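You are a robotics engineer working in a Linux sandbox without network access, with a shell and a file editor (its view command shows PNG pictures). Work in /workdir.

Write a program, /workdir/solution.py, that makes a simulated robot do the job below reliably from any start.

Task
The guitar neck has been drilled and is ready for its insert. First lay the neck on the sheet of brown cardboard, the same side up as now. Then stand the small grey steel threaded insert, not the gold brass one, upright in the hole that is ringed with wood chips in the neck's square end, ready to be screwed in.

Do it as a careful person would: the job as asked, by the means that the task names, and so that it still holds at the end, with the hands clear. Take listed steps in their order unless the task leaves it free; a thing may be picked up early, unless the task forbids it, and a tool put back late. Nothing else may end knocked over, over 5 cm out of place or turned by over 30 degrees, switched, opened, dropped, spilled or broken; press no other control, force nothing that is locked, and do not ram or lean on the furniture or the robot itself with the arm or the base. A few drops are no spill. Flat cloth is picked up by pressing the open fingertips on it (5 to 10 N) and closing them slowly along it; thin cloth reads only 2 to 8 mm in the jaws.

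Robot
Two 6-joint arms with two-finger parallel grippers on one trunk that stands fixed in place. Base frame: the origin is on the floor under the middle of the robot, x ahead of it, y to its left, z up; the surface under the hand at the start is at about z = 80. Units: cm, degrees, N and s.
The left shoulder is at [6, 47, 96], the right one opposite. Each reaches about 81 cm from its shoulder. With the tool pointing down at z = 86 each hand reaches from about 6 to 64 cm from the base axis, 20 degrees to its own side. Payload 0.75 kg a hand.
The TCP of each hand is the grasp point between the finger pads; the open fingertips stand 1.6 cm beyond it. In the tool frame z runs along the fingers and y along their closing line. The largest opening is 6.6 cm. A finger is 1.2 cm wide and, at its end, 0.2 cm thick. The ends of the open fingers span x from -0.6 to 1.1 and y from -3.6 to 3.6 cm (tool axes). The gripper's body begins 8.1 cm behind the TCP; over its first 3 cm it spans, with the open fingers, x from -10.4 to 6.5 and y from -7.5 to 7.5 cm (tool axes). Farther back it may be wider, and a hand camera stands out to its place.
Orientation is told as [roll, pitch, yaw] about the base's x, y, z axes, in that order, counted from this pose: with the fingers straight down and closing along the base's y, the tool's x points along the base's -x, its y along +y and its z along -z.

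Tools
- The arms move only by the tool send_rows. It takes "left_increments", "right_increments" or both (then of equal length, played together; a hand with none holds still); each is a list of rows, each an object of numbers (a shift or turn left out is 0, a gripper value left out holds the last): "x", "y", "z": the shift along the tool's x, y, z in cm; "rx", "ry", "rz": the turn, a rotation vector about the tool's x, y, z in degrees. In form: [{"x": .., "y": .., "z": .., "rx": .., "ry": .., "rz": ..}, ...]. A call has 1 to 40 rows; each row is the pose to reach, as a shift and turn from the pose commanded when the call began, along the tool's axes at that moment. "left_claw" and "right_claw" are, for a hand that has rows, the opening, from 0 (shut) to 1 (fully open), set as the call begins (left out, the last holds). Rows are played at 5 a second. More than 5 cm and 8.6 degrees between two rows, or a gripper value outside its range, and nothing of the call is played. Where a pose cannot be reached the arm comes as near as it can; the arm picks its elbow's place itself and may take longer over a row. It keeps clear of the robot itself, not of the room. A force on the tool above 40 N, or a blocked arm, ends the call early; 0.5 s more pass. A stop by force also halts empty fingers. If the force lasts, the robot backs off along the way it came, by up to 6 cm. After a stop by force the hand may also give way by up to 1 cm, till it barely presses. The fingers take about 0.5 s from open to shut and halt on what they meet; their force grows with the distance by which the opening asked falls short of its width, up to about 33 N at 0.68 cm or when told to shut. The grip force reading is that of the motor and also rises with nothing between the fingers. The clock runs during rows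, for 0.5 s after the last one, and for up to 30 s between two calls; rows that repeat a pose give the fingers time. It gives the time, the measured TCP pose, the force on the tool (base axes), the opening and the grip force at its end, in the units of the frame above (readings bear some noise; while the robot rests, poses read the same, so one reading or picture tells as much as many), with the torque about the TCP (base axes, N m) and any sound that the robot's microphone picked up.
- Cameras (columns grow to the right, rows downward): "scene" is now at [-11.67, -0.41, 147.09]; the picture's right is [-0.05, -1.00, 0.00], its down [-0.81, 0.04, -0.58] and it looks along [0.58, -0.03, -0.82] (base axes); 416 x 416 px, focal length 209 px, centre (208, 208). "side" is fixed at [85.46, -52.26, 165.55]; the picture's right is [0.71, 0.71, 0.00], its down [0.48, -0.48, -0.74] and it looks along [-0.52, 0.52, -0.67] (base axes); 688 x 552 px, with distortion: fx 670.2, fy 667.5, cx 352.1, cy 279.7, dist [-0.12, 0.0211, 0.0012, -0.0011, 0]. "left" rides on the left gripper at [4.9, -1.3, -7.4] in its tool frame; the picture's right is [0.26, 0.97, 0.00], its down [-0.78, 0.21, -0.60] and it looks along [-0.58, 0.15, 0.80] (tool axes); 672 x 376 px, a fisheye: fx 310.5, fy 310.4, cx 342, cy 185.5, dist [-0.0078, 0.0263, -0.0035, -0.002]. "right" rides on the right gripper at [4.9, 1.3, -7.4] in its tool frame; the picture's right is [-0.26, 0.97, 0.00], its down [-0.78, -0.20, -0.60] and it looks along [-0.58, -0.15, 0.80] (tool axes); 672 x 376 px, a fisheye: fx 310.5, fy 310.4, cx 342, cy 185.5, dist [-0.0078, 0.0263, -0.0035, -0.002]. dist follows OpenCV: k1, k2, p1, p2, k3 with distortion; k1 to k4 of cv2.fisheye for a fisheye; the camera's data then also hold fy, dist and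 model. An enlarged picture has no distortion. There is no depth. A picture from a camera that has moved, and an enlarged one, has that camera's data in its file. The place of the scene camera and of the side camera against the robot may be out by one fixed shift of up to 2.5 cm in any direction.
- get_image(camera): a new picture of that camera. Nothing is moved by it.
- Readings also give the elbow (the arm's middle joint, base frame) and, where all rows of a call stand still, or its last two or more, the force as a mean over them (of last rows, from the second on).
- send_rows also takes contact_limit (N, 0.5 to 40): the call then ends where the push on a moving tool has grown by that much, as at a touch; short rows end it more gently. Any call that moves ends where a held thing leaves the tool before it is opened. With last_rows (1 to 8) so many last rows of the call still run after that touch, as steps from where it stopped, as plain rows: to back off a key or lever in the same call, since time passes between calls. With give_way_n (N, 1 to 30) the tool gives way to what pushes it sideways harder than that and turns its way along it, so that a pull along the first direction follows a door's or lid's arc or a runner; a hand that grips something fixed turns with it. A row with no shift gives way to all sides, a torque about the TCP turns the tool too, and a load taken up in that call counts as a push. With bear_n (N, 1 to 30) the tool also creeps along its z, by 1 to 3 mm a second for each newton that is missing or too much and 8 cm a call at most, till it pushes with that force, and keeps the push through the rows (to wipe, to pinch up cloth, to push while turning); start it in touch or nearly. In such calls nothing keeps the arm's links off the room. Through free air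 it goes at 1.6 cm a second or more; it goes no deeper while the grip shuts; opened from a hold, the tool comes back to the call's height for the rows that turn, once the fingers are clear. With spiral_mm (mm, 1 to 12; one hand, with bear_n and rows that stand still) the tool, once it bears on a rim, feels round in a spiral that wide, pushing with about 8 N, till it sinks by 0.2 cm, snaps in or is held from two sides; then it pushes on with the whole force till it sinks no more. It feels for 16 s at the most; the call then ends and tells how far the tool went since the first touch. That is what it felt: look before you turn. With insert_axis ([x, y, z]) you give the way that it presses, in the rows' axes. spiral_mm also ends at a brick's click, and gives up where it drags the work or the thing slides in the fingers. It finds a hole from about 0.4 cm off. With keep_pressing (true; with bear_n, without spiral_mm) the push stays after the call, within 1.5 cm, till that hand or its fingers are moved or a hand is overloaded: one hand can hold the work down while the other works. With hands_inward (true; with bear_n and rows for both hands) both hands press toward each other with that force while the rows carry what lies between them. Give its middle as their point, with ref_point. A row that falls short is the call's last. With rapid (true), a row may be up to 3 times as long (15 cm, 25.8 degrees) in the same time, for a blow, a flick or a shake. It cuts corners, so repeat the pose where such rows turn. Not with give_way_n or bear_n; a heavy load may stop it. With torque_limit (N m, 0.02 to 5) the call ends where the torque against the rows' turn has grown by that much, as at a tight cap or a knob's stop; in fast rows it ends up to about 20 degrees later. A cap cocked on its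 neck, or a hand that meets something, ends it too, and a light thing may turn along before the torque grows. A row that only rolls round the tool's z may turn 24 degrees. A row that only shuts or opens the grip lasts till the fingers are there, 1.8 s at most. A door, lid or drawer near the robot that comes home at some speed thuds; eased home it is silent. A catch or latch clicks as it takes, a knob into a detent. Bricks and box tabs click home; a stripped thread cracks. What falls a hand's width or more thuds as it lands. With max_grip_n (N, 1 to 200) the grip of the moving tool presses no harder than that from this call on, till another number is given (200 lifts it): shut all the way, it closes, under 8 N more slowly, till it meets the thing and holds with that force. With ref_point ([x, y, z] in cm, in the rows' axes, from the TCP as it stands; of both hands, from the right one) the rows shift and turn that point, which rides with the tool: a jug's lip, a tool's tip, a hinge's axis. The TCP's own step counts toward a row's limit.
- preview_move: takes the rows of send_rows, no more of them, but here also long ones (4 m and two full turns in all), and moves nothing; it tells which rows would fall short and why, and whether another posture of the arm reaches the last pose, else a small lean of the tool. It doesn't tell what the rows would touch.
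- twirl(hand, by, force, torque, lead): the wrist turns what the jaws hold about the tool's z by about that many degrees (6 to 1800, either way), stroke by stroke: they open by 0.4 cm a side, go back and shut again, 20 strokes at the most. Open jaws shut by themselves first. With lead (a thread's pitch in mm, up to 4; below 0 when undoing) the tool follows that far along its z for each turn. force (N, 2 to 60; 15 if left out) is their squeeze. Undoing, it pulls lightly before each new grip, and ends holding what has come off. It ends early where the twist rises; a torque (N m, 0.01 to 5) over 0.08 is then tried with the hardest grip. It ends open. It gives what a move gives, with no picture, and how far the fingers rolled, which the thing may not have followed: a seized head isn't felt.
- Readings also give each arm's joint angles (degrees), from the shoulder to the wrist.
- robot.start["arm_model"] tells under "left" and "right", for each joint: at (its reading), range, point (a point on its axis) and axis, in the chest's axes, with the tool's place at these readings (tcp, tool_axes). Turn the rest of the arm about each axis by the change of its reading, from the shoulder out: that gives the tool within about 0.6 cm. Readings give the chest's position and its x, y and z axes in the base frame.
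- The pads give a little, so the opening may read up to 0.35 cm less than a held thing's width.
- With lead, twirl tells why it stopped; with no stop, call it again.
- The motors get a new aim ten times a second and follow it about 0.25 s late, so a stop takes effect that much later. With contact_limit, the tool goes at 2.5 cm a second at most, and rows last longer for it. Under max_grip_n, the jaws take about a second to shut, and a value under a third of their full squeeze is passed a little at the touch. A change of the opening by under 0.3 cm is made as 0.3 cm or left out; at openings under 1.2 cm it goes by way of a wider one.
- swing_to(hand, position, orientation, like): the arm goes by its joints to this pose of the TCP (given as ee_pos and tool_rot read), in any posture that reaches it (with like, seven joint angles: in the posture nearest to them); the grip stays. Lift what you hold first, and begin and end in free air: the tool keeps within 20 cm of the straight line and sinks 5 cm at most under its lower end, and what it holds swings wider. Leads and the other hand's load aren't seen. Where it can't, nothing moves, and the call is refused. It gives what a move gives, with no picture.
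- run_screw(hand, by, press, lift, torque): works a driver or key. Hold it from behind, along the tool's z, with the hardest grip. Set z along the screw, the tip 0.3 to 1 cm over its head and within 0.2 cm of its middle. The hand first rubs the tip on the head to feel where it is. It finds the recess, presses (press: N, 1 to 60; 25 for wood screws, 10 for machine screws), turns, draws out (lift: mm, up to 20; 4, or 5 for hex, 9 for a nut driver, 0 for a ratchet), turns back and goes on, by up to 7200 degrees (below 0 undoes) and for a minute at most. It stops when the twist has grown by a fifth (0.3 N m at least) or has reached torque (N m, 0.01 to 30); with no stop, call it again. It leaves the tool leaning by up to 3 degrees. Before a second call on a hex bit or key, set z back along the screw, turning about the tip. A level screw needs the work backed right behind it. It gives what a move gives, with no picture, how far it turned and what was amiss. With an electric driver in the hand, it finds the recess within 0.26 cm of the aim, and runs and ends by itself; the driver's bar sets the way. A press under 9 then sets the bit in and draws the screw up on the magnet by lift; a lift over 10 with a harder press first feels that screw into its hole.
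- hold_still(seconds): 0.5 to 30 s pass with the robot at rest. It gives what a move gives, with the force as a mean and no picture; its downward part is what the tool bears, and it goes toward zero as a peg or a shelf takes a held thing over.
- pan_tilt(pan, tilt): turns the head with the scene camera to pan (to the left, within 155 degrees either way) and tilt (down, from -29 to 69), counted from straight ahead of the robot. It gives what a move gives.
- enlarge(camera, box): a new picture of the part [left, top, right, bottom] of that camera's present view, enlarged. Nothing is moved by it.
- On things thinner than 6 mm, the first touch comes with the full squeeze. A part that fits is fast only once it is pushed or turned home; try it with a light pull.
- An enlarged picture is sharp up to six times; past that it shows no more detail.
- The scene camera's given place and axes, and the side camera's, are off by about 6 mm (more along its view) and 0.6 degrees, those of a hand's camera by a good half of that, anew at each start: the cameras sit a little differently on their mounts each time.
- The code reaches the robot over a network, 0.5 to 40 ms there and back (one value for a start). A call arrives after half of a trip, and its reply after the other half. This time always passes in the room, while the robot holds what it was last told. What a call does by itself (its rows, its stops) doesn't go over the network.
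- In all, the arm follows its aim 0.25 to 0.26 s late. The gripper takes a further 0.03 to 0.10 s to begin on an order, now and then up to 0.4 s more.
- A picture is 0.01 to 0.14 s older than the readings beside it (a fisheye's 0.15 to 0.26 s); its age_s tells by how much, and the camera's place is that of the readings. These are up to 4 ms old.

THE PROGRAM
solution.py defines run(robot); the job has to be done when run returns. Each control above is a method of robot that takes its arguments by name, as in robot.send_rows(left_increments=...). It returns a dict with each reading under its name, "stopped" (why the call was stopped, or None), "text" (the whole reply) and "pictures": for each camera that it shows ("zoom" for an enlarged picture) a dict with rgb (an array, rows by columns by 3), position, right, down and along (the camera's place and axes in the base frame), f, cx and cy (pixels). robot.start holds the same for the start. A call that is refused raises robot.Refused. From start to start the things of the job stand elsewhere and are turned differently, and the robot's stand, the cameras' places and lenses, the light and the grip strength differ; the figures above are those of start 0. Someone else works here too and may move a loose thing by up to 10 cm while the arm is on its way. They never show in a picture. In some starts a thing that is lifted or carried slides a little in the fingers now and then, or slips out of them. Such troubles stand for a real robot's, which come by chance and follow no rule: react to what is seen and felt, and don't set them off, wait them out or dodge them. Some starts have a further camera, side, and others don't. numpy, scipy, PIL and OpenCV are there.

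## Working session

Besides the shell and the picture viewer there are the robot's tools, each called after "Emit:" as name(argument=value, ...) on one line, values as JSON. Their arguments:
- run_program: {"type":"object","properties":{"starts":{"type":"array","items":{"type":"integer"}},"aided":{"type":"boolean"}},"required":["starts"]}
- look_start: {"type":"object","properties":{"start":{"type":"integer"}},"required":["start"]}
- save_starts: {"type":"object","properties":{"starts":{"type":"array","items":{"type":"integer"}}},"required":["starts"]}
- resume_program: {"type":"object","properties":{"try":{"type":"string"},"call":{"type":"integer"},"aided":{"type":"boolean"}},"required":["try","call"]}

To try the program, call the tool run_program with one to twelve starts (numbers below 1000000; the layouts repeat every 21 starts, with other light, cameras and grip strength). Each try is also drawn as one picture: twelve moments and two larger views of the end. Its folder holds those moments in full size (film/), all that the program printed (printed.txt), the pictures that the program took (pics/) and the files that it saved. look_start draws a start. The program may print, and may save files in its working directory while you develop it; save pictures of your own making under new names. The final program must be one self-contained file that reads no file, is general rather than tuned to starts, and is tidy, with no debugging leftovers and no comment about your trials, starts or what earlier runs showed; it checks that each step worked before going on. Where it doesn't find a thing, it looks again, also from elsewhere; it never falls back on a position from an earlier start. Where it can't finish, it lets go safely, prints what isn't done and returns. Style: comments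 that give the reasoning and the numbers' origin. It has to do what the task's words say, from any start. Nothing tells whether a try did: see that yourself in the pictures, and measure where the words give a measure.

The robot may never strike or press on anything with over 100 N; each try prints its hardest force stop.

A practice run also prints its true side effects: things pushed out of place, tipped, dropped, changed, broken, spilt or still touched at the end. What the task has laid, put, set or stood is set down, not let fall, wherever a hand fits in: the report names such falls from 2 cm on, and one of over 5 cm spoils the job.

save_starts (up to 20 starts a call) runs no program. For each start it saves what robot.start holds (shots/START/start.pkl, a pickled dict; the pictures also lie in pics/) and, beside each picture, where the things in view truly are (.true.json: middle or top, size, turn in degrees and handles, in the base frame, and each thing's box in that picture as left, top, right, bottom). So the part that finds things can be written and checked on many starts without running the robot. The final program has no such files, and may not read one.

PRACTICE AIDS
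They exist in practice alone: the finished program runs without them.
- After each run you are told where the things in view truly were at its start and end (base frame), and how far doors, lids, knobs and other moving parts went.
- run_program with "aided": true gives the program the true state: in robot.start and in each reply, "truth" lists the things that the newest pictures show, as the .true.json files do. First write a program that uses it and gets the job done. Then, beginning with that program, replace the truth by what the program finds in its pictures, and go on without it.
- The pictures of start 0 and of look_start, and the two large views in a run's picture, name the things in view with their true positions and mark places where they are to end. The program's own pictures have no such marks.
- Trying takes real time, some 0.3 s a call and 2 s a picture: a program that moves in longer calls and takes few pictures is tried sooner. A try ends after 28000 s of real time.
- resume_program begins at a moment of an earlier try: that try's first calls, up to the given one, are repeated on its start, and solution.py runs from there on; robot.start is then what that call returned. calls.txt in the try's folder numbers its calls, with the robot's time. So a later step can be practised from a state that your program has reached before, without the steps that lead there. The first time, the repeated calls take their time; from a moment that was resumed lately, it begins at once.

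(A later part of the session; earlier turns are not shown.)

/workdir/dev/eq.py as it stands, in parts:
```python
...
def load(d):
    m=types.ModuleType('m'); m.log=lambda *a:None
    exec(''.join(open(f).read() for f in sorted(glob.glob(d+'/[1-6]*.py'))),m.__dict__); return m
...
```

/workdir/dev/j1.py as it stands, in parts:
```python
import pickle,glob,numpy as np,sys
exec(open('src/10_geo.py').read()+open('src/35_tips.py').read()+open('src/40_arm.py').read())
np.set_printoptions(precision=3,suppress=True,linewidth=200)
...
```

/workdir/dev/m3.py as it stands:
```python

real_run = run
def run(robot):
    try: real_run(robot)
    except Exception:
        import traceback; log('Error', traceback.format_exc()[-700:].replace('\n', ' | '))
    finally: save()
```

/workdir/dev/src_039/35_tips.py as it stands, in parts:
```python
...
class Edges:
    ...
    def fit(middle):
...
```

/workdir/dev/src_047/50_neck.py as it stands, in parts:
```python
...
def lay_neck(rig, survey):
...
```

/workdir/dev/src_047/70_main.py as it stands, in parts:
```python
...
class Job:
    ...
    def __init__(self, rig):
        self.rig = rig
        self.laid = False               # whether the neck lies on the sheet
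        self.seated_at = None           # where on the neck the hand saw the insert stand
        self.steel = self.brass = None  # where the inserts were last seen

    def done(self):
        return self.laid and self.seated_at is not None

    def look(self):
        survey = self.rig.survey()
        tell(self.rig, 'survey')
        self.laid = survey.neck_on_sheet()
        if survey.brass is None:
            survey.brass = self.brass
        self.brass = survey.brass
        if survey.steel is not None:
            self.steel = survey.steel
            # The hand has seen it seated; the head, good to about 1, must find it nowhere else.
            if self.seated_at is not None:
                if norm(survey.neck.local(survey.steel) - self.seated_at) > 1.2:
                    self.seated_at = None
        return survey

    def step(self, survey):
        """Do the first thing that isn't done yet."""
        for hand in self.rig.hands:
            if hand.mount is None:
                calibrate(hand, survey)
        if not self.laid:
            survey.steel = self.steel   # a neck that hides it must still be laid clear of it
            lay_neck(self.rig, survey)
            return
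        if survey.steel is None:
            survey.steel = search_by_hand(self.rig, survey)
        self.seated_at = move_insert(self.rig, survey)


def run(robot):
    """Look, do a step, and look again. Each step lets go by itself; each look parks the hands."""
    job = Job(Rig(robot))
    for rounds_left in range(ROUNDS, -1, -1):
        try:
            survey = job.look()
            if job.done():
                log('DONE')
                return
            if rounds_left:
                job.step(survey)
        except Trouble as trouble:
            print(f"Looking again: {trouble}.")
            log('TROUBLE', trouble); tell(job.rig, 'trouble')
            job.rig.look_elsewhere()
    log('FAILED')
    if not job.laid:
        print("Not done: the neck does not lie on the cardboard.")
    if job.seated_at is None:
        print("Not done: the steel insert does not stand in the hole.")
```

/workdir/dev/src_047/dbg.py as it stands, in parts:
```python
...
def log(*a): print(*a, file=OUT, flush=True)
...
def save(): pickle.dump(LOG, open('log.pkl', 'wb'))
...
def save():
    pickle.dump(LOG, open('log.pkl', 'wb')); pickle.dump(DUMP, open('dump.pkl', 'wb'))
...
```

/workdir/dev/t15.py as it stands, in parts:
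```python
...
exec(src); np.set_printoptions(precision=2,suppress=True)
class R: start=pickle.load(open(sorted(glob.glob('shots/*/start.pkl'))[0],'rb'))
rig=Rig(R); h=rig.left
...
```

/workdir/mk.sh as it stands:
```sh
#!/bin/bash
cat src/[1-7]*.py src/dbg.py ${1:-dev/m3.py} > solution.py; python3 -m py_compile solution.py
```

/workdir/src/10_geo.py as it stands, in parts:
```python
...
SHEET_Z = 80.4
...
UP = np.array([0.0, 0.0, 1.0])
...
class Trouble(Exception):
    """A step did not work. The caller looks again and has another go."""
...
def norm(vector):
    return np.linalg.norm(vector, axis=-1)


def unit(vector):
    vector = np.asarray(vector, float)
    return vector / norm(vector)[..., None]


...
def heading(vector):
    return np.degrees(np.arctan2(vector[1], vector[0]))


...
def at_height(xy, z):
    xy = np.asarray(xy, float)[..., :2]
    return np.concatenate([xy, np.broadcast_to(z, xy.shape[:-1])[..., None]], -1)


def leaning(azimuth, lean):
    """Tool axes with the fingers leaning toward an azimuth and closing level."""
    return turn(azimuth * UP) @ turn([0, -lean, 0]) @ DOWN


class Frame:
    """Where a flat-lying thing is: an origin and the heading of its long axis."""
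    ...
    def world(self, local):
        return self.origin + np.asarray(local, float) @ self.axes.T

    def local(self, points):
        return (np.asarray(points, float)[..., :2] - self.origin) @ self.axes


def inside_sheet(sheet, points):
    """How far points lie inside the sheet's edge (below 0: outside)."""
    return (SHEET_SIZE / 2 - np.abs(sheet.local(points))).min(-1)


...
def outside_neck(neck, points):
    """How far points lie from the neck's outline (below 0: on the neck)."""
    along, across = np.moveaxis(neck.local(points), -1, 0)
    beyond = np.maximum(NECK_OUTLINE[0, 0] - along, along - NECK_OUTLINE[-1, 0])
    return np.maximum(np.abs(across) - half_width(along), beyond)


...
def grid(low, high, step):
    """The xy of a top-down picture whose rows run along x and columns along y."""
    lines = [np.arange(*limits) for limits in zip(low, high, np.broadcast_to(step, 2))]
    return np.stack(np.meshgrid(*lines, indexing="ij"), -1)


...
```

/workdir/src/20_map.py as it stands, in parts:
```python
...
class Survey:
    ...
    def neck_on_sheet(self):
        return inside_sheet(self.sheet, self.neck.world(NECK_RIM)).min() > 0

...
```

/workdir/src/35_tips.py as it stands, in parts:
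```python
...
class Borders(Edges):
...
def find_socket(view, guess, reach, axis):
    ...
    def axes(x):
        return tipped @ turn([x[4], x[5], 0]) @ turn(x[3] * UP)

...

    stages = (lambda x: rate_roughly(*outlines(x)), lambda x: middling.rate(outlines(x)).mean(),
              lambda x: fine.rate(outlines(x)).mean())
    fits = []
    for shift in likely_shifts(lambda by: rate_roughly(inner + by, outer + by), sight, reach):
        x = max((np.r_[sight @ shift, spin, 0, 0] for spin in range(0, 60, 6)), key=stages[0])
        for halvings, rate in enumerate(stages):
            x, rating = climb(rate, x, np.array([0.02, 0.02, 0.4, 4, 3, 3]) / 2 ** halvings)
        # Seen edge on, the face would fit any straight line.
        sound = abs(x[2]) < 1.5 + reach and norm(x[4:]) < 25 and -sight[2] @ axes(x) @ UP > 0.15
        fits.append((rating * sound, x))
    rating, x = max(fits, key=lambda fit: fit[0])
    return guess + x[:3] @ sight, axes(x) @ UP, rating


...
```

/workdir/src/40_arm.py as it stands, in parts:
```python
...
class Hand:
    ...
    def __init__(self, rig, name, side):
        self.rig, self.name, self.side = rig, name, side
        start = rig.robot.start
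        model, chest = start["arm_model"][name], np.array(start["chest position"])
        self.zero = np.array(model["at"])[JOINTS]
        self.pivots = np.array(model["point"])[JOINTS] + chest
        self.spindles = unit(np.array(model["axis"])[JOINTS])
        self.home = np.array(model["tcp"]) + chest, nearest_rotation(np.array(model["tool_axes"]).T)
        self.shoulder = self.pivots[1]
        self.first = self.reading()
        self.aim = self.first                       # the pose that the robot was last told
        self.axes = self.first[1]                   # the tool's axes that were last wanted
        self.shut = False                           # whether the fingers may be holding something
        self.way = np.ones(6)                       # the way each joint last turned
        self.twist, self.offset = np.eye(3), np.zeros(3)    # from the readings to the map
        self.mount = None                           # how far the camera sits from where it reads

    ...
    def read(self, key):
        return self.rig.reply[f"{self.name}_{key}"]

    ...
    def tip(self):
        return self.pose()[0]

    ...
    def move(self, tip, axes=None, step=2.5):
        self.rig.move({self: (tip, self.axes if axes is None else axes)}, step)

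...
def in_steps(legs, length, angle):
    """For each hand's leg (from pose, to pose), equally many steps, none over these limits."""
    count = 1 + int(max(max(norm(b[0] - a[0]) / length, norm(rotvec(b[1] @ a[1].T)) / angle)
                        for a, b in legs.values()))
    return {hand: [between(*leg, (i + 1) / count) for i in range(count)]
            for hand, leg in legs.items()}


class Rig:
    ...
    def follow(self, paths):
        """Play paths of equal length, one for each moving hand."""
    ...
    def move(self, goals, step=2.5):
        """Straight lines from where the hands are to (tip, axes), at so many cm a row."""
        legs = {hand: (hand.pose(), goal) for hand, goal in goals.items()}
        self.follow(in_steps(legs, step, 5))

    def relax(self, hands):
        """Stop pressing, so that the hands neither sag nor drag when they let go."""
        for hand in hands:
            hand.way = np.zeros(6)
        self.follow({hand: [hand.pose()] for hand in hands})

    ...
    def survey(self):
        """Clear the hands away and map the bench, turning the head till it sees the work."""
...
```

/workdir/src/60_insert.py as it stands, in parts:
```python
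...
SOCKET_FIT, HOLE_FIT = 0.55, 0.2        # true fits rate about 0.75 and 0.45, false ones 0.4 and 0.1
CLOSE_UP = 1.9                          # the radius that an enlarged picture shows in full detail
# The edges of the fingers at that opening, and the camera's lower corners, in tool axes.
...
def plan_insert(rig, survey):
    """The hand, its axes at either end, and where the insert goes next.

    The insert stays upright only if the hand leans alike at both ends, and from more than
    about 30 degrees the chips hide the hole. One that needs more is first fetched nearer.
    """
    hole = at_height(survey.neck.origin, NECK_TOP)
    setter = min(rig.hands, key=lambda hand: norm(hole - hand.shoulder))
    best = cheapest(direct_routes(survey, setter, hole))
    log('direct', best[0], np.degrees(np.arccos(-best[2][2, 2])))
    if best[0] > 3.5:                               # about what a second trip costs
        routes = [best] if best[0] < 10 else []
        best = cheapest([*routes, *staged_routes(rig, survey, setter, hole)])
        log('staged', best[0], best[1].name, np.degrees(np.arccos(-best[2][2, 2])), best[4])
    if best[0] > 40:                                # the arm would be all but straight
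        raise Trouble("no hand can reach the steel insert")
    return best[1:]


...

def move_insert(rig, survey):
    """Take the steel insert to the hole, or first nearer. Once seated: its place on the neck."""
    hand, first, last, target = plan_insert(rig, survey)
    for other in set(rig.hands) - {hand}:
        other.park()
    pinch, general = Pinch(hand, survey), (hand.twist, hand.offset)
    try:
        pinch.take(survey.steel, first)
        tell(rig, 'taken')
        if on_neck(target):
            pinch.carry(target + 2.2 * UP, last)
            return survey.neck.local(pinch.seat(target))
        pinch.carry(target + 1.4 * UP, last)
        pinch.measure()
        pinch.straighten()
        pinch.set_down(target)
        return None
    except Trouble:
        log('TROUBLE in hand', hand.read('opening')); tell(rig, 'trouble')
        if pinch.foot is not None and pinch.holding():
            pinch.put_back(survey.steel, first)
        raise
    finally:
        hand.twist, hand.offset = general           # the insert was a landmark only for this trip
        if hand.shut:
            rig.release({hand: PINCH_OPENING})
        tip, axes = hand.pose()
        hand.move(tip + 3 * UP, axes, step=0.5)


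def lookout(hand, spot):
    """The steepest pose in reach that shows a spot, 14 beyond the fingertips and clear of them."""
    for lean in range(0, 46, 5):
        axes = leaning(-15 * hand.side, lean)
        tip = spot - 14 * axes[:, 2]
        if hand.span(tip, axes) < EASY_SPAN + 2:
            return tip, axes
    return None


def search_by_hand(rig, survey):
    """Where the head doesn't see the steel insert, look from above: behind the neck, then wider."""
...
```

View /workdir/v/m.png

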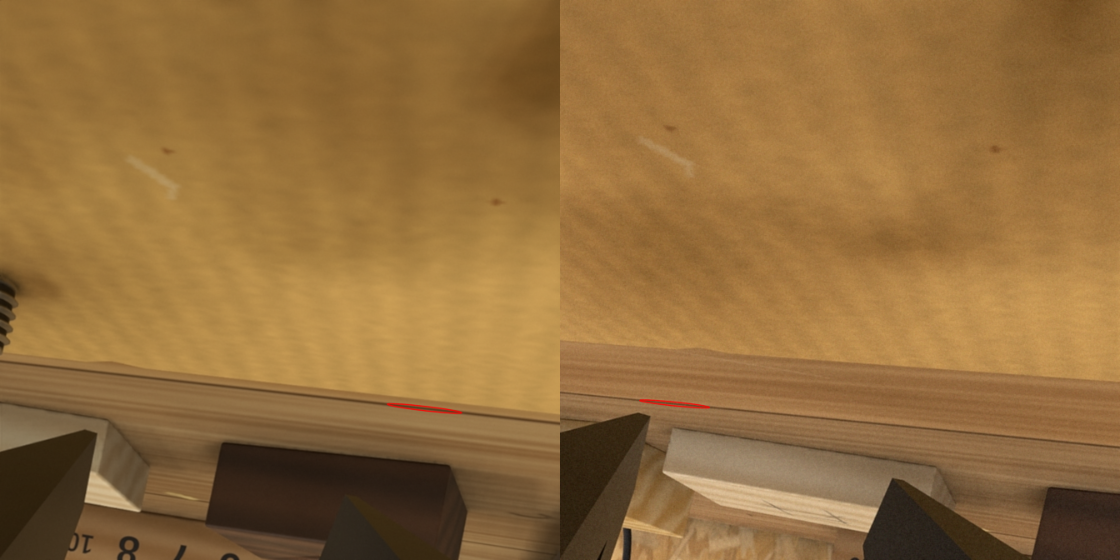

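```bash
cd /workdir; cp -r src dev/src_051; python3 - <<'E'
def edit(p,*pairs):
    s=open(p).read()
    for a,b in pairs:
        assert s.count(a)==1,a
        s=s.replace(a,b)
    open(p,'w').write(s)
edit('src/35_tips.py',("""        # Seen edge on, the face would fit any straight line.
        sound = abs(x[2]) < 1.5 + reach and norm(x[4:]) < 25 and -sight[2] @ axes(x) @ UP > 0.15
        fits.append((rating * sound, x))
    rating, x = max(fits, key=lambda fit: fit[0])
    return guess + x[:3] @ sight, axes(x) @ UP, rating
""","""        centre, normal = guess + x[:3] @ sight, axes(x) @ UP
        edge_on = unit(view.pos - centre) @ normal < 0.15       # that would fit any straight line
        sound = abs(x[2]) < 1.5 + reach and norm(x[4:]) < 25 and not edge_on
        fits.append((centre, normal, rating * sound))
    return max(fits, key=lambda fit: fit[2])
"""))
edit('src/60_insert.py',
("""    \"\"\"The hand, its axes at either end, and where the insert goes next.
""","""    \"\"\"The best trip: its cost, the hand, its axes at either end, and where the insert goes.
"""),
("""    if best[0] > 40:                                # the arm would be all but straight
        raise Trouble("no hand can reach the steel insert")
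    return best[1:]
""","""    return best
"""),
("""def move_insert(rig, survey):
    \"\"\"Take the steel insert to the hole, or first nearer. Once seated: its place on the neck.\"\"\"
    hand, first, last, target = plan_insert(rig, survey)
""","""def move_insert(rig, survey, hand, first, last, target):
    \"\"\"Take the steel insert to the hole, or first nearer. Once seated: its place on the neck.\"\"\"
"""),
("""def lookout(hand, spot):""","""def slide_sheet(rig, survey, place):
    \"\"\"Slide the sheet, with all that is on it, under the fingertips of both hands.\"\"\"
    # The ends are left out: the drill press's table overhangs the right one.
    spots = at_height(survey.sheet.world(grid((-24, -14), (25, 15), 1).reshape(-1, 2)), SHEET_Z)
    spots = spots[outside_neck(survey.neck, spots) > 5]
    if survey.brass is not None:
        spots = spots[norm(spots - survey.brass) > 6]
    spots = {hand: spots[np.argmin(norm(spots - hand.shoulder))] for hand in rig.hands}

    def poses(sheet, height):
        return {hand: (at_height(sheet.world(survey.sheet.local(spot)), SHEET_Z + height),
                       leaning(heading(spot - hand.shoulder), 15)) for hand, spot in spots.items()}

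    pressed, slid = poses(survey.sheet, -PRESS), poses(place, -PRESS)
    rig.move(poses(survey.sheet, 10), step=4)
    rig.move(poses(survey.sheet, 1.5), step=1.2)
    rig.move(pressed, step=0.3)
    rig.follow(in_steps({hand: (pressed[hand], slid[hand]) for hand in spots}, 0.4, 5))
    rig.relax(spots)
    rig.move({hand: (hand.tip() + 3 * UP, hand.axes) for hand in spots}, step=0.5)


def lookout(hand, spot):"""),
("""CLOSE_UP = 1.9 ""","""PRESS = 1.5                             # told to go that much too low, an arm presses with about 9
CLOSE_UP = 1.9 """))
edit('src/70_main.py',
("""        self.steel = self.brass = None  # where the inserts were last seen
""","""        self.steel = self.brass = None  # where the inserts were last seen
        self.sheet_home = None          # where the sheet belongs, while it is drawn nearer
"""),
("""        return self.laid and self.seated_at is not None
""","""        return self.laid and self.seated_at is not None and self.sheet_home is None
"""),
("""        self.laid = survey.neck_on_sheet()
""","""        self.laid = survey.neck_on_sheet()
        if self.sheet_home and norm(survey.sheet.origin - self.sheet_home.origin) < 2:
            self.sheet_home = None
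"""),
("""            lay_neck(self.rig, survey)
            return
        if survey.steel is None:
            survey.steel = search_by_hand(self.rig, survey)
        self.seated_at = move_insert(self.rig, survey)
""","""            lay_neck(self.rig, survey)
        elif self.seated_at is None:
            self.fetch_insert(survey)
        else:
            slide_sheet(self.rig, survey, self.sheet_home)

    def fetch_insert(self, survey):
        \"\"\"One that stands too far back comes nearer with the sheet, by 7 or 14: there is room.\"\"\"
        if survey.steel is None:
            survey.steel = search_by_hand(self.rig, survey)
        cost, *route = plan_insert(self.rig, survey)
        sheet, home = survey.sheet, self.sheet_home or survey.sheet
        far_half = inside_sheet(sheet, survey.steel) > 0 and survey.steel[0] > sheet.origin[0]
        if cost > 10 and far_half and norm(sheet.origin - home.origin) < 9:
            self.sheet_home = home
            slide_sheet(self.rig, survey, Frame(sheet.origin - [7, 0], sheet.yaw))
        elif cost > 40:                 # the arm would be all but straight
            raise Trouble("no hand can reach the steel insert")
        else:
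            self.seated_at = move_insert(self.rig, survey, *route)
"""),
("""        print("Not done: the steel insert does not stand in the hole.")
""","""        print("Not done: the steel insert does not stand in the hole.")
    if job.sheet_home:
        print("Not done: the cardboard is not back in its place.")
"""))
E
./mk.sh; grep -h '^staged' runs/0{48,49,50,51}*/log.txt | awk '{printf "%.1f ",$2}'
```

```text
3.5 3.2 3.7 2.9 4.6 4.0 8.0 2.7 3.0 2.4 6.2 3.0 5.8 6.7 7.5 4.4 4.6 8.3 78.7 86.6 82.6 79.5 86.5 82.8 79.7 86.8 82.7 79.4 86.3 83.5 79.5 86.4 81.1 79.7 
```

Emit:
run_program(starts=[270])

```text
start 270: the program ran to its end; ended at 182 s after 133 calls; force stops 0; side effects: none; picture: runs/052_start270/film.png
truly, at the start (base frame, cm): guitar neck middle [32.8, 24.7, 81.3], turned 83.0 degrees; cardboard sheet middle [61.4, 6.2, 80.2], turned -91.0 degrees; steel threaded insert middle [70.6, 15.0, 81.0], turned -91.0 degrees; neck heel hole top [29.7, -1.5, 80.9], turned 83.0 degrees; black neck bolt middle [35.0, 65.0, 83.6], turned -90.0 degrees; brass threaded insert middle [70.4, 5.0, 81.0], turned -91.0 degrees; mahogany trial block middle [35.0, 65.0, 81.4], turned -90.0 degrees
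truly, at the end (base frame, cm): guitar neck middle [52.2, 11.6, 81.7], turned 83.0 degrees; cardboard sheet middle [61.4, 6.2, 80.2], turned -91.0 degrees; steel threaded insert middle [49.0, -14.5, 83.7], turned -153.0 degrees; neck heel hole top [49.0, -14.5, 81.3], turned 83.0 degrees; black neck bolt middle [35.0, 65.0, 83.6], turned -90.0 degrees; mahogany trial block middle [35.0, 65.0, 81.4], turned -90.0 degrees; plywood board middle [62.6, -55.1, 97.8], turned -90.0 degrees; drill press switch middle [56.7, -54.3, 133.2], turned to -25.0 degrees (shut -25.0, open 25.0); grip mat middle [63.5, -56.5, 97.2], its own corners [[50.2, -36.0, 97.2], [50.2, -76.1, 97.2], [71.0, -77.3, 97.2], [80.0, -36.0, 97.2]], 100% lying open; drill chuck middle [65.0, -55.0, 118.1], turned to 0.0 degrees (shut 0.0, open 360.0); long hex key middle [48.3, 70.0, 81.0], turned -90.0 degrees; drill press table middle [64.5, -55.6, 95.4], slid to 0.0 (shut 0.0, open 4.0); quill lock lever middle [63.9, -47.4, 128.0], turned to 70.0 degrees (shut 0.0, open 70.0); vise jaw middle [20.8, 83.0, 85.8], slid to 8.0 (shut 0.0, open 9.0); drill quill middle [65.0, -55.0, 128.9], slid to 0.0 (shut 0.0, open 6.0)
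truly, parts that move: vise jaw slides from 0 (shut) to 90 (open) mm: 80 at the start, 80 to 80 on the way, 80 at the end; drill chuck turns from 0 (shut) to 360 (open) degrees: 0 at the start, 0 to 0 on the way, 0 at the end; drill press table slides from 0 (shut) to 40 (open) mm: 0 at the start, 0 to 0 on the way, 0 at the end; quill lock lever turns from 0 (shut) to 70 (open) degrees: 70 at the start, 70 to 70 on the way, 70 at the end; drill press switch turns from -25 (shut) to 25 (open) degrees: -25 at the start, -25 to -25 on the way, -25 at the end; drill quill slides from 0 (shut) to 60 (open) mm: 0 at the start, 0 to 0 on the way, 0 at the end; sixth tuner post turns from -720 (shut) to 720 (open) degrees: -0 at the start, -0 to -0 on the way, -0 at the end
```

```bash
cd /workdir; ls dev/*.py | tr '\n' ' '; cat > dev/m4.py <<'E'

real_run = run
class Resumed:
    def __init__(self, robot):
        self._r = robot
        start = dict(robot.start); log('keys', list(start))
        start.update(robot.hold_still(seconds=1))
        start['pictures'] = {c: robot.get_image(camera=c)['pictures'][c] for c in ('left', 'right')}
        if 'arm_model' not in start: start['arm_model'] = ARM_MODEL
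        self.start = start
    def __getattr__(self, k): return getattr(self._r, k)
def run(robot):
    try: real_run(Resumed(robot))
    except Exception:
        import traceback; log('Error', traceback.format_exc()[-700:].replace('\n', ' | '))
    finally: save()
E
python3 - <<'E'
import pickle,glob
s=pickle.load(open(sorted(glob.glob('shots/*/start.pkl'))[0],'rb'))
open('dev/m4.py','a').write('ARM_MODEL = '+repr(s['arm_model'])+'\n')
E
./mk.sh dev/m4.py
```

```text
dev/a1.py dev/a2.py dev/a3.py dev/a4.py dev/b1.py dev/b2.py dev/b3.py dev/b4.py dev/b5.py dev/b6.py dev/base.py dev/blobs.py dev/crops.py dev/e1.py dev/e2.py dev/e3.py dev/e4.py dev/e5.py dev/e6.py dev/e7.py dev/eq.py dev/falsefit.py dev/final.py dev/held.py dev/hv.py dev/j1.py dev/lint.py dev/m1.py dev/m2.py dev/m3.py dev/m4.py dev/m5.py dev/m6.py dev/m7.py dev/mkset.py dev/mont.py dev/new_tips.py dev/pics.py dev/plan.py dev/reg.py dev/slide.py dev/slips.py dev/sum.py dev/t1.py dev/t10.py dev/t11.py dev/t12.py dev/t13.py dev/t14.py dev/t15.py dev/t16.py dev/t17.py dev/t18.py dev/t19.py dev/t2.py dev/t3.py dev/t4.py dev/t5.py dev/t6.py dev/t7.py dev/t8.py dev/t9.py dev/tips_a.py dev/tips_b.py dev/tips_c.py dev/tips_d.py dev/tips_e.py dev/tips_f.py dev/tips_g.py 
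```

Emit:
resume_program(try="051_start270", call=65)

```text
start 270: the program ran to its end; ended at 384 s after 203 calls; force stops 2, the hardest at 40 N; side effects: none; picture: runs/053_start270/film.png
truly, at the start (base frame, cm): guitar neck middle [32.8, 24.7, 81.3], turned 83.0 degrees; cardboard sheet middle [61.4, 6.2, 80.2], turned -91.0 degrees; steel threaded insert middle [70.6, 15.0, 81.0], turned -91.0 degrees; neck heel hole top [29.7, -1.5, 80.9], turned 83.0 degrees; black neck bolt middle [35.0, 65.0, 83.6], turned -90.0 degrees; brass threaded insert middle [70.4, 5.0, 81.0], turned -91.0 degrees; mahogany trial block middle [35.0, 65.0, 81.4], turned -90.0 degrees
truly, at the end (base frame, cm): guitar neck middle [51.1, 11.7, 81.7], turned 82.0 degrees; cardboard sheet middle [59.9, 6.3, 80.2], turned -92.0 degrees; steel threaded insert middle [47.4, -14.4, 83.7], turned -126.0 degrees; neck heel hole top [47.5, -14.4, 81.3], turned 82.0 degrees; black neck bolt middle [35.0, 65.0, 83.6], turned -90.0 degrees; mahogany trial block middle [35.0, 65.0, 81.4], turned -90.0 degrees; plywood board middle [62.6, -55.1, 97.8], turned -90.0 degrees; drill press switch middle [56.7, -54.3, 133.2], turned to -25.0 degrees (shut -25.0, open 25.0); grip mat middle [63.5, -56.5, 97.2], its own corners [[50.2, -36.0, 97.2], [50.2, -76.1, 97.2], [71.0, -77.3, 97.2], [80.0, -36.0, 97.2]], 100% lying open; drill chuck middle [65.0, -55.0, 118.1], turned to 0.0 degrees (shut 0.0, open 360.0); long hex key middle [48.3, 70.0, 81.0], turned -90.0 degrees; drill press table middle [64.5, -55.6, 95.4], slid to 0.0 (shut 0.0, open 4.0); quill lock lever middle [63.9, -47.4, 128.0], turned to 70.0 degrees (shut 0.0, open 70.0); vise jaw middle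 [20.8, 83.0, 85.8], slid to 8.0 (shut 0.0, open 9.0); drill quill middle [65.0, -55.0, 128.9], slid to 0.0 (shut 0.0, open 6.0)
truly, parts that move: vise jaw slides from 0 (shut) to 90 (open) mm: 80 at the start, 80 to 80 on the way, 80 at the end; drill chuck turns from 0 (shut) to 360 (open) degrees: 0 at the start, 0 to 0 on the way, 0 at the end; drill press table slides from 0 (shut) to 40 (open) mm: 0 at the start, 0 to 0 on the way, 0 at the end; quill lock lever turns from 0 (shut) to 70 (open) degrees: 70 at the start, 70 to 70 on the way, 70 at the end; left bench drawer slides from 0 (shut) to 340 (open) mm: 0 at the start, 0 to 0 on the way, 0 at the end; drill press switch turns from -25 (shut) to 25 (open) degrees: -25 at the start, -25 to -25 on the way, -25 at the end; drill quill slides from 0 (shut) to 60 (open) mm: 0 at the start, 0 to 0 on the way, 0 at the end; right bench drawer slides from 0 (shut) to 340 (open) mm: 0 at the start, 0 to 0 on the way, 0 at the end
Looking again: a move was cut short: stopped in row 2 (left hand): the force on the tool passed its limit at 40 N (the readings are from after the stop); the commanded pose is now the measured one.
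Looking again: a move was cut short: stopped in row 3 (left hand): the force on the tool passed its limit at 40 N (the readings are from after the stop); the commanded pose is now the measured one.
```

```bash
cd /workdir; sed -n 2,200p runs/053_start270/log.txt | grep -v -E '^(socket|held|hole|down|direct)' | cut -c1-165 | sed -n '9,75p'; echo ...; tail -16 runs/053_start270/log.txt | cut -c1-165
```

```text
right locate 0.51 [ 4.54  2.25 -1.65] [0.   2.6  0.16]
staged 77.31309142140823 left 55.99999999999999 [40.7  -3.17 80.  ]
   left at [62.13 29.85 90.38] miss [ 0.06  0.04 -0.02] [ 0.04 -0.08 -0.15] F [-24.3, 7.4, -3.3] 6.6
   right at [ 57.37 -15.15  90.23] miss [ 0.08 -0.04 -0.17] [-0.21 -0.05  0.11] F [1.7, 0.4, 5.6] 6.6
   left at [62.05 29.75 81.85] miss [-0.02 -0.06 -0.05] [ 0.16 -0.01 -0.12] F [6.1, -2.1, 5.8] 6.6
   right at [ 57.32 -15.22  81.87] miss [ 0.03 -0.11 -0.03] [-0.21 -0.05  0.11] F [-1.5, 0.0, 4.8] 6.6
   left at [62.53 29.6  80.44] miss [ 0.46 -0.21  1.54] [-0.61 -1.24  0.17] F [2.1, -1.4, 17.4] 6.6
   right at [ 57.71 -14.95  80.42] miss [0.43 0.16 1.52] [ 0.42 -1.18 -0.03] F [-0.5, -1.5, 17.7] 6.58
   left at [55.96 29.7  80.48] miss [ 0.89 -0.11  1.58] [-0.9  -2.51  0.1 ] F [18.9, -5.0, 3.2] 6.6
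   right at [ 51.15 -14.95  80.5 ] miss [0.86 0.17 1.6 ] [ 1.22 -1.87 -1.04] F [19.6, 10.3, 2.6] 6.58
   left at [55.9  29.72 80.49] miss [-0.06  0.02  0.01] [ 0.06  0.19 -0.  ] F [-9.9, 4.8, -1.9] 6.6
   right at [ 51.14 -14.95  80.51] miss [-0.01 -0.01  0.01] [ 0.05 -0.08 -0.11] F [0.6, -0.5, -3.7] 6.6
   left at [55.84 29.68 83.58] miss [-0.06 -0.04  0.09] [-0.03  0.22  0.17] F [-1.8, 0.3, -7.8] 6.6
   right at [ 51.08 -14.91  83.4 ] miss [-0.06  0.04 -0.11] [ 0.1   0.2  -0.13] F [-2.7, -0.9, -9.2] 6.6
   left at [55.79 29.69 94.09] miss [-0.05  0.01  0.09] [-0.03 -0.1  -0.1 ] F [-2.0, 1.1, -10.0] 6.6
   right at [ 51.2  -14.86  94.06] miss [ 0.04 -0.    0.06] [-0.11  0.18 -0.18] F [-1.5, -1.2, -8.6] 6.6
survey neck [ 44.56 -12.32] 82.42550244812301 sheet [56.21  8.82] 88.0 steel [70.79  9.72 80.4 ] [65.54  7.21 80.4 ] 1.0018330997555096
staged 24.57528598481757 left 56.0 [40.71  2.82 80.4 ]
   left at [58.04 29.78 90.31] miss [ 0.1   0.   -0.09] [0.27 0.05 0.11] F [-17.4, 6.6, -1.5] 6.6
   right at [ 52.33 -14.92  90.34] miss [-0.04  0.13 -0.06] [-0.15 -0.02 -0.24] F [-17.5, -11.9, -1.6] 6.6
   left at [57.99 29.77 81.79] miss [ 0.05 -0.   -0.11] [ 0.05  0.02 -0.04] F [4.7, -2.3, 6.0] 6.6
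   right at [ 52.41 -15.02  81.88] miss [ 0.04  0.04 -0.02] [ 0.14 -0.09 -0.01] F [4.4, 4.3, 6.3] 6.6
   left at [58.36 29.65 80.42] miss [ 0.42 -0.13  1.52] [-0.45 -1.19 -0.17] F [-1.1, 0.5, 19.0] 6.6
   right at [ 52.78 -14.76  80.4 ] miss [0.4 0.3 1.5] [ 0.88 -1.28 -0.06] F [-0.3, -0.8, 19.2] 6.6
   left at [51.94 29.58 80.5 ] miss [ 1.   -0.19  1.6 ] [-0.9  -2.3   0.41] F [17.6, -4.2, 3.6] 6.6
   right at [ 46.32 -14.75  80.49] miss [0.95 0.31 1.59] [ 1.55 -2.05 -1.02] F [17.3, 9.6, 4.0] 6.56
   left at [51.92 29.59 80.5 ] miss [-0.02  0.01 -0.  ] [ 0.  -0.   0.1] F [-8.2, 3.9, -1.6] 6.6
   right at [ 46.32 -14.76  80.49] miss [-0. -0. -0.] [-0.13  0.02  0.08] F [0.5, -1.3, -1.5] 6.6
   left at [51.91 29.58 83.5 ] miss [-0.01 -0.01  0.  ] [-0.12 -0.07  0.27] F [-2.2, 0.4, -8.2] 6.6
   right at [ 46.35 -14.71  83.5 ] miss [0.03 0.04 0.01] [-0.02 -0.14  0.06] F [-2.9, -1.4, -10.6] 6.6
   left at [51.92 29.54 94.02] miss [ 0.01 -0.04  0.02] [ 0.09 -0.03  0.03] F [-1.3, 0.2, -8.4] 6.6
   right at [ 46.51 -14.74  93.93] miss [ 0.03 -0.04 -0.07] [-0.18  0.25 -0.07] F [-1.8, -0.6, -9.3] 6.6
survey neck [ 39.43 -12.24] 81.58289059932612 sheet [51.69  8.57] 87.0 steel [65.98  9.44 80.4 ] [60.66  6.98 80.4 ] 1.001635803292172
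staged 5.926830628254846 left 51.99999999999999 [52.69 -0.43 80.4 ]
grip [('left', 2.99, 0.1, array([ 26.84,  50.12, 107.92]))]
   left at [65.24  9.88 89.8 ] miss [-0.   -0.02 -0.26] [ 0.11  0.26 -0.17] F [-18.9, 12.6, 1.5] 2.99
   left at [66.12  9.21 84.86] miss [-0.13 -0.06 -0.19] [ 0.1   0.14 -0.39] F [-18.2, 13.6, 3.9] 2.99
   left at [66.23  9.36 82.5 ] miss [-0.01  0.09 -0.15] [ 0.18 -0.1   0.07] F [-20.7, 15.7, 4.0] 2.99
   left at [66.27  9.31 81.62] miss [ 0.03  0.04 -0.14] [ 0.2  -0.05  0.07] F [-16.3, 12.3, 5.2] 2.99
   left at [66.26  9.34 80.94] miss [ 0.02  0.07 -0.12] [ 0.2  -0.05  0.07] F [-15.3, 12.8, 5.3] 2.99
   left at [66.23  9.38 80.88] miss [-0.03  0.03 -0.05] [0.05 0.2  0.02] F [1.3, -1.1, -1.6] 2.99
grip [('left', 1.1, 19.7, array([66.2 ,  9.26, 80.96]))]
   left at [66.08  9.3  83.44] miss [-0.12  0.04 -0.21] [0.11 0.29 0.02] F [19.0, -14.6, -8.8] 1.1
   left at [52.73 -0.74 83.52] miss [-0.04 -0.05 -0.13] [ 0.28 -0.11 -0.3 ] F [-7.7, 7.3, 4.6] 1.1
   left at [52.77 -0.66 82.18] miss [ 0.01  0.04 -0.18] [ 0.09 -0.11 -0.12] F [4.9, -3.3, 4.6] 1.1
   left at [52.82 -0.81 81.45] miss [-0.01 -0.04 -0.11] [ 0.08 -0.06  0.  ] F [-17.2, 13.5, 6.0] 1.1
   left at [52.81 -0.67 80.81] miss [ 0.05  0.03 -0.05] [ 0.01 -0.2  -0.24] F [4.3, -2.8, 3.9] 1.1
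   left at [52.87 -0.74 80.8 ] miss [ 0.1  -0.04  0.24] [-0.28 -0.27  0.06] F [2.6, -0.3, 7.6] 1.1
   left at [52.87 -0.74 80.8 ] miss [ 0.   -0.01  0.01] [0.08 0.08 0.12] F [-5.0, 4.0, -0.9] 1.1
grip [('left', 3.01, 0.0, array([52.83, -0.71, 80.78]))]
   left at [53.46 -1.06 83.72] miss [ 0.03 -0.01  0.04] [ 0.06 -0.24  0.02] F [10.7, -9.6, -8.4] 3.01
   left at [53.44 -1.03 94.  ] miss [-0.01  0.03  0.  ] [-0.04 -0.26  0.02] F [-3.0, 1.7, -8.0] 3.01
survey neck [ 39.42 -12.24] 81.5720125030321 sheet [51.49  8.58] 87.0 steel [53.08 -0.43 80.4 ] [60.64  6.98 80.4 ] 1.0015444062283694
grip [('right', 2.99, 0.1, array([ 26.53, -45.3 , 108.15]))]
   right at [52.59 -0.9  89.84] miss [-0.1  -0.08 -0.11] [-0.3   0.33 -0.23] F [-19.0, -18.5, -2.4] 2.99
   right at [53.18 -0.36 84.9 ] miss [-0.05 -0.07 -0.05] [-0.31  0.45 -0.07] F [1.1, 1.2, 5.0] 2.99
   right at [53.23 -0.27 82.49] miss [ 0.    0.01 -0.06] [-0.19  0.1   0.29] F [-16.6, -17.9, 2.9] 2.99
   right at [53.21 -0.25 81.67] miss [-0.01  0.03  0.02] [-0.04 -0.31  0.33] F [4.6, 4.6, 6.7] 2.99
   right at [53.2  -0.37 80.9 ] miss [ 0.01 -0.05 -0.03] [-0.21 -0.03  0.2 ] F [3.2, 4.5, 5.4] 2.99
   right at [53.2  -0.37 80.81] miss [-0.    0.   -0.09] [0.06 0.06 0.05] F [-7.4, -7.4, -2.8] 2.99
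grip [('right', 1.1, 16.2, array([53.22, -0.33, 80.86]))]
   right at [53.12 -0.31 85.48] miss [-0.1   0.03 -0.21] [-0.22  0.21 -0.08] F [-2.7, -2.5, -8.3] 1.1
   right at [ 39.62 -12.03  85.69] miss [0.08 0.04 0.  ] [ 0.09 -0.    0.1 ] F [12.5, 12.1, -3.7] 1.1
   right at [ 39.69 -11.87  85.57] miss [-0.08 -0.03 -0.12] [-0.27 -0.1   0.02] F [-9.0, -11.9, 1.3] 1.1
   right at [ 39.34 -11.66  85.19] miss [ 0.03  0.01 -0.08] [-0.02  0.05 -0.14] F [3.5, 2.0, 7.1] 1.1
   right at [ 39.32 -11.61  85.57] miss [-0.04  0.01 -0.11] [-0.1   0.12 -0.23] F [-1.7, -3.5, -10.3] 1.1
   right at [ 39.23 -11.77  84.24] miss [-0.02 -0.   -0.04] [0.03 0.22 0.17] F [3.2, 3.3, 6.0] 1.1
...
   left at [54.8  29.49 90.31] miss [ 0.04  0.03 -0.09] [ 0.07  0.11 -0.01] F [-16.3, 7.7, -0.8] 3.01
   right at [ 48.79 -15.34  90.3 ] miss [-0.01 -0.02 -0.1 ] [-0.09  0.16 -0.02] F [-15.2, -11.7, -0.8] 3.01
   left at [54.86 29.4  81.8 ] miss [ 0.1  -0.06 -0.1 ] [ 0.   -0.08 -0.21] F [4.4, -1.7, 5.5] 3.01
   right at [ 48.78 -15.25  81.9 ] miss [-0.02  0.07  0.  ] [ 0.02 -0.14  0.03] F [5.4, 2.6, 5.5] 3.01
   left at [55.21 29.26 80.44] miss [ 0.46 -0.21  1.54] [-0.39 -1.43 -0.28] F [-2.7, 1.8, 20.9] 2.99
   right at [ 49.21 -14.99  80.38] miss [0.41 0.34 1.48] [ 0.74 -1.24  0.09] F [-2.1, -0.7, 20.8] 2.99
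   left at [62.46 29.39 80.44] miss [ 0.39 -0.42  1.54] [-0.53 -1.27 -0.03] F [-23.5, 7.1, 11.6] 3.03
   right at [ 57.33 -14.42  80.35] miss [0.04 0.7  1.45] [ 0.74 -0.76  0.3 ] F [-23.9, -11.7, 12.0] 3.04
   left at [62.46 29.38 80.49] miss [-0.   -0.01  0.05] [-0.09  0.03  0.07] F [6.3, -2.6, 0.5] 3.01
   right at [ 57.32 -14.39  80.37] miss [-0.01  0.02  0.02] [ 0.06 -0.08 -0.01] F [11.8, 6.8, -0.3] 3.01
   left at [62.49 29.34 83.59] miss [ 0.03 -0.04  0.1 ] [-0.18  0.06  0.04] F [-2.8, -0.1, -8.3] 3.01
   right at [ 57.28 -14.39  83.34] miss [-0.04  0.   -0.03] [ 0.07  0.07 -0.07] F [-2.5, -1.0, -8.7] 3.01
   left at [61.74 29.59 94.06] miss [-0.07  0.04  0.06] [-0.   0.  -0.1] F [-3.0, 0.6, -8.2] 3.01
   right at [ 56.84 -14.61  94.02] miss [-0.07 -0.    0.02] [-0.18  0.24  0.03] F [-2.7, -1.2, -9.6] 3.01
survey neck [ 47.8  -12.08] 82.37765440549866 sheet [59.41  8.91] 88.0 steel [ 47.79 -11.97  83.1 ] [68.79  7.39 80.4 ] 0.9897107239599936
DONE
```

View /workdir/runs/053_start270/film.png

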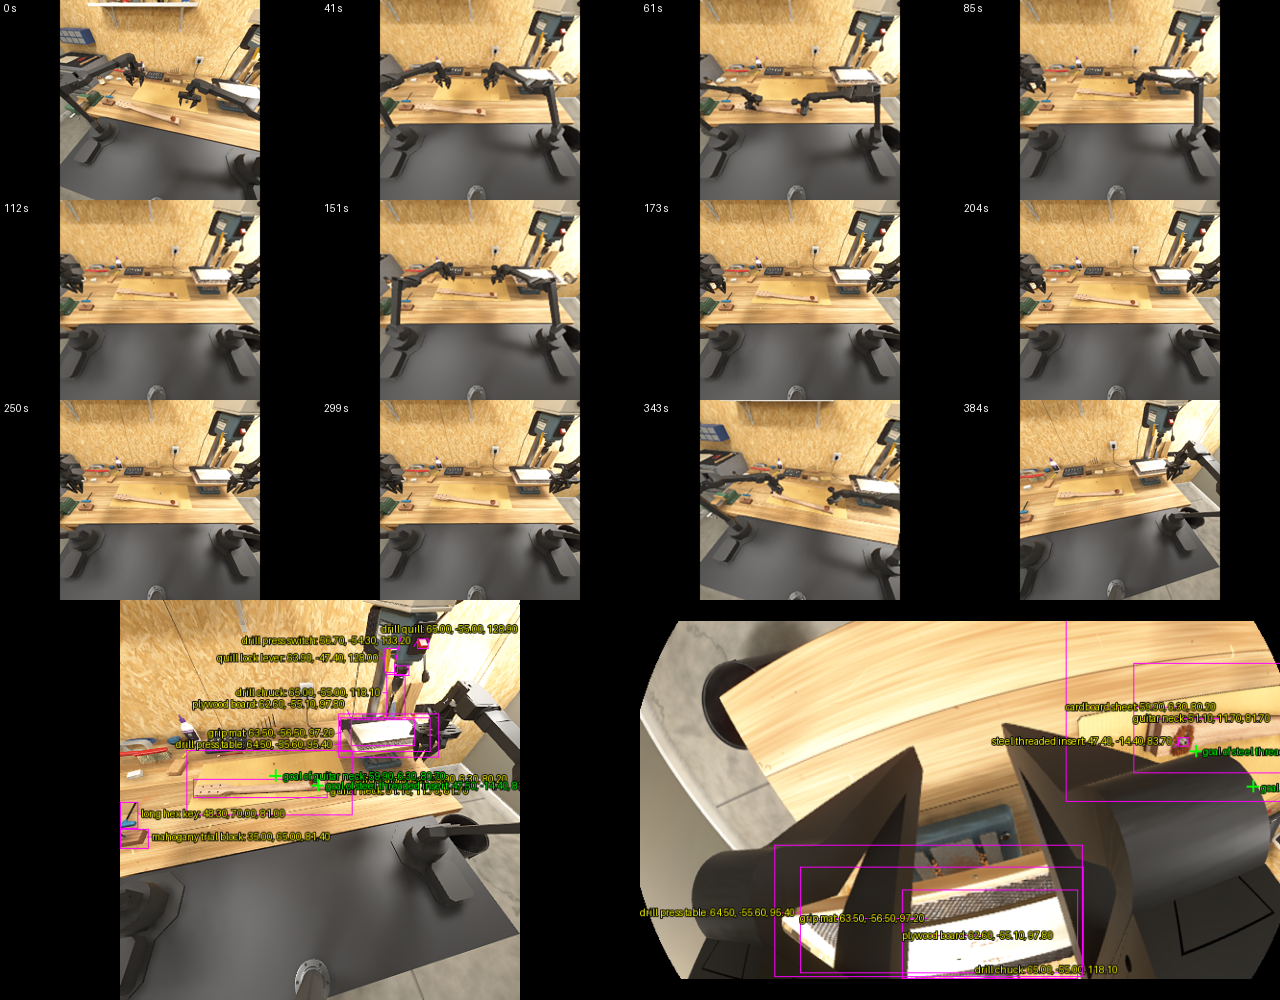

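```bash
cd /workdir; grep -B7 -A1 '^STOP' runs/053_start270/log.txt | cut -c1-330 | grep -v TROUBLE; grep survey runs/053_start270/log.txt | cut -c1-130
```

```text
survey neck [ 39.48 -12.27] 81.66437042928415 sheet [51.45  8.79] 87.5 steel [ 39.53 -12.09  83.1 ] [60.63  6.96 80.4 ] 1.0026022644050763
   left at [38.62 31.3  90.42] miss [ 0.19 -0.07  0.02] [ 0.01 -0.33 -0.32] F [-5.9, 4.5, 0.5] 3.01
   right at [ 47.37 -15.14  90.24] miss [-0.03 -0.08 -0.16] [-0.12 -0.01  0.11] F [-14.9, -10.1, -0.6] 3.01
   left at [38.41 31.32 81.84] miss [-0.01 -0.06 -0.06] [ 0.1  -0.15 -0.42] F [4.0, -1.4, 5.9] 3.01
   right at [ 47.38 -15.09  81.95] miss [-0.03 -0.03  0.05] [-0.13 -0.15  0.18] F [4.8, 2.1, 6.1] 3.01
   left at [39.   31.04 80.41] miss [ 0.58 -0.34  1.51] [-0.9  -1.78 -0.07] F [-10.8, 5.5, 36.9] 2.99
   right at [ 47.8  -14.76  80.4 ] miss [0.39 0.3  1.5 ] [ 0.75 -1.24  0.16] F [-6.5, -3.5, 18.8] 2.99
STOP stopped in row 2 (left hand): the force on the tool passed its limit at 40 N (the readings are from after the stop); the commanded pose is now the measured one [('left', array([39.43, 30.95, 80.49]), 2.99, [29.1, 12.3, 0.0, 127.3, -2.9, 22.6, 5.7]), ('right', array([ 48.28, -14.74,  80.43]), 2.98, [36.6, 32.7, 0.0, 91.5, -6
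--
survey neck [ 39.76 -12.45] 81.7385749174451 sheet [51.64  8.58] 87.5 steel [ 39.79 -12.22  83.1 ] [60.91  6.82 80.4 ] 1.0022187648941105
   left at [38.57 31.17 90.34] miss [-0.05 -0.   -0.06] [0.1  0.07 0.22] F [-10.6, 7.2, -0.7] 3.01
   right at [ 47.57 -15.4   90.34] miss [-0.03 -0.13 -0.06] [-0.07  0.1  -0.15] F [-13.4, -11.6, -0.6] 3.01
   left at [38.72 31.21 81.85] miss [ 0.1   0.04 -0.05] [0.19 0.25 0.22] F [1.1, -0.8, 6.7] 3.01
   right at [ 47.57 -15.25  81.98] miss [-0.03  0.02  0.08] [-0.15 -0.1  -0.11] F [4.8, 2.1, 5.7] 3.01
   left at [39.19 30.87 80.39] miss [ 0.57 -0.29  1.49] [-0.61 -1.59 -0.35] F [-9.6, 7.1, 34.9] 2.98
   right at [ 48.06 -14.99  80.39] miss [0.46 0.28 1.49] [ 0.58 -1.34  0.11] F [-0.1, -0.4, 20.5] 2.99
STOP stopped in row 3 (left hand): the force on the tool passed its limit at 40 N (the readings are from after the stop); the commanded pose is now the measured one [('left', array([39.66, 30.78, 80.48]), 2.99, [29.3, 12.8, 0.0, 126.4, -3.3, 23.2, 6.0]), ('right', array([ 48.58, -14.97,  80.43]), 2.99, [36.3, 32.9, 0.0, 91.0, -6
survey neck [ 49.63 -12.46] 83.81341377240261 sheet [60.7   8.83] 89.0 steel [75.24 10.05 80.4 ] [70.02  7.45 80.4 ] 1.01869130551
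survey neck [ 44.56 -12.32] 82.42550244812301 sheet [56.21  8.82] 88.0 steel [70.79  9.72 80.4 ] [65.54  7.21 80.4 ] 1.00183309975
survey neck [ 39.43 -12.24] 81.58289059932612 sheet [51.69  8.57] 87.0 steel [65.98  9.44 80.4 ] [60.66  6.98 80.4 ] 1.00163580329
survey neck [ 39.42 -12.24] 81.5720125030321 sheet [51.49  8.58] 87.0 steel [53.08 -0.43 80.4 ] [60.64  6.98 80.4 ] 1.001544406228
survey neck [ 39.48 -12.27] 81.66437042928415 sheet [51.45  8.79] 87.5 steel [ 39.53 -12.09  83.1 ] [60.63  6.96 80.4 ] 1.00260226
survey neck [ 39.76 -12.45] 81.7385749174451 sheet [51.64  8.58] 87.5 steel [ 39.79 -12.22  83.1 ] [60.91  6.82 80.4 ] 1.002218764
survey neck [ 40.78 -12.3 ] 81.70226845464354 sheet [52.84  8.52] 87.5 steel [ 40.78 -12.2   83.1 ] [61.98  6.9  80.4 ] 0.99900788
survey neck [ 47.8  -12.08] 82.37765440549866 sheet [59.41  8.91] 88.0 steel [ 47.79 -11.97  83.1 ] [68.79  7.39 80.4 ] 0.98971072
```

```bash
cd /workdir; python3 - <<'E'
def edit(p,*pairs):
    s=open(p).read()
    for a,b in pairs:
        assert s.count(a)==1,a
        s=s.replace(a,b)
    open(p,'w').write(s)
s=open('src/60_insert.py').read()
a=s.index('def slide_sheet'); b=s.index('def lookout')
s=s[:a]+s[b:]
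s=s.replace("PRESS = 1.5                             # told to go that much too low, an arm presses with about 9\n","")
s+='''

# ---------------------------------------------------------------- the sheet, if it must come nearer

# An arm is a spring of about 11 N/cm at 50 from its shoulder, and stiffer nearer in. A press
# of 10 N with each hand holds the card better than the bench does, with the neck on it.
PRESS_RANGE, PRESS_DEPTH = 50, 0.9


def pressing_spot(hand, survey, shift):
    """A free spot on the hand's side of the sheet, in the pressing range halfway along."""
    # The ends are left out: the drill press's table overhangs the right one.
    spots = survey.sheet.world(grid((-24, -14), (25, 15), 1).reshape(-1, 2))
    spots = spots[outside_neck(survey.neck, spots) > 5]
    for insert in (survey.steel, survey.brass):
        if insert is not None:
            spots = spots[norm(spots - insert[:2]) > 6]
    off_range = np.abs(norm(spots + shift / 2 - hand.shoulder[:2]) - PRESS_RANGE)
    return spots[np.argmin(off_range - 0.3 * hand.side * spots[:, 1])]


def slide_sheet(rig, survey, place):
    """Slide the sheet to a place, with all that is on it, under the fingertips of both hands."""
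    sheet = survey.sheet
    spots = {hand: pressing_spot(hand, survey, place.origin - sheet.origin) for hand in rig.hands}

    def poses(frame, height):
        return {hand: (at_height(frame.world(sheet.local(spot)), SHEET_Z + height),
                       leaning(heading(spot - hand.shoulder[:2]), 15))
                for hand, spot in spots.items()}

    pressed, slid = poses(sheet, -PRESS_DEPTH), poses(place, -PRESS_DEPTH)
    rig.move(poses(sheet, 10), step=4)
    rig.move(poses(sheet, 1.5), step=1.2)
    rig.move(pressed, step=0.3)
    rig.follow(in_steps({hand: (pressed[hand], slid[hand]) for hand in rig.hands}, 0.4, 5))
    rig.relax(rig.hands)
    rig.move({hand: (hand.tip() + 3 * UP, hand.axes) for hand in rig.hands}, step=0.5)
'''
open('src/60_insert.py','w').write(s)
edit('src/70_main.py',
("""        \"\"\"One that stands too far back comes nearer with the sheet, by 7 or 14: there is room.\"\"\"
""",""),
("""        if cost > 10 and far_half and norm(sheet.origin - home.origin) < 9:
""","""        # The soft arms draw the sheet by 6 of the 8, and the bench has room for that twice.
        if cost > 10 and far_half and norm(sheet.origin - home.origin) < 9:
"""),
("[7, 0]","[8, 0]"))
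E
./mk.sh dev/m4.py
```

```text
(no output)
```

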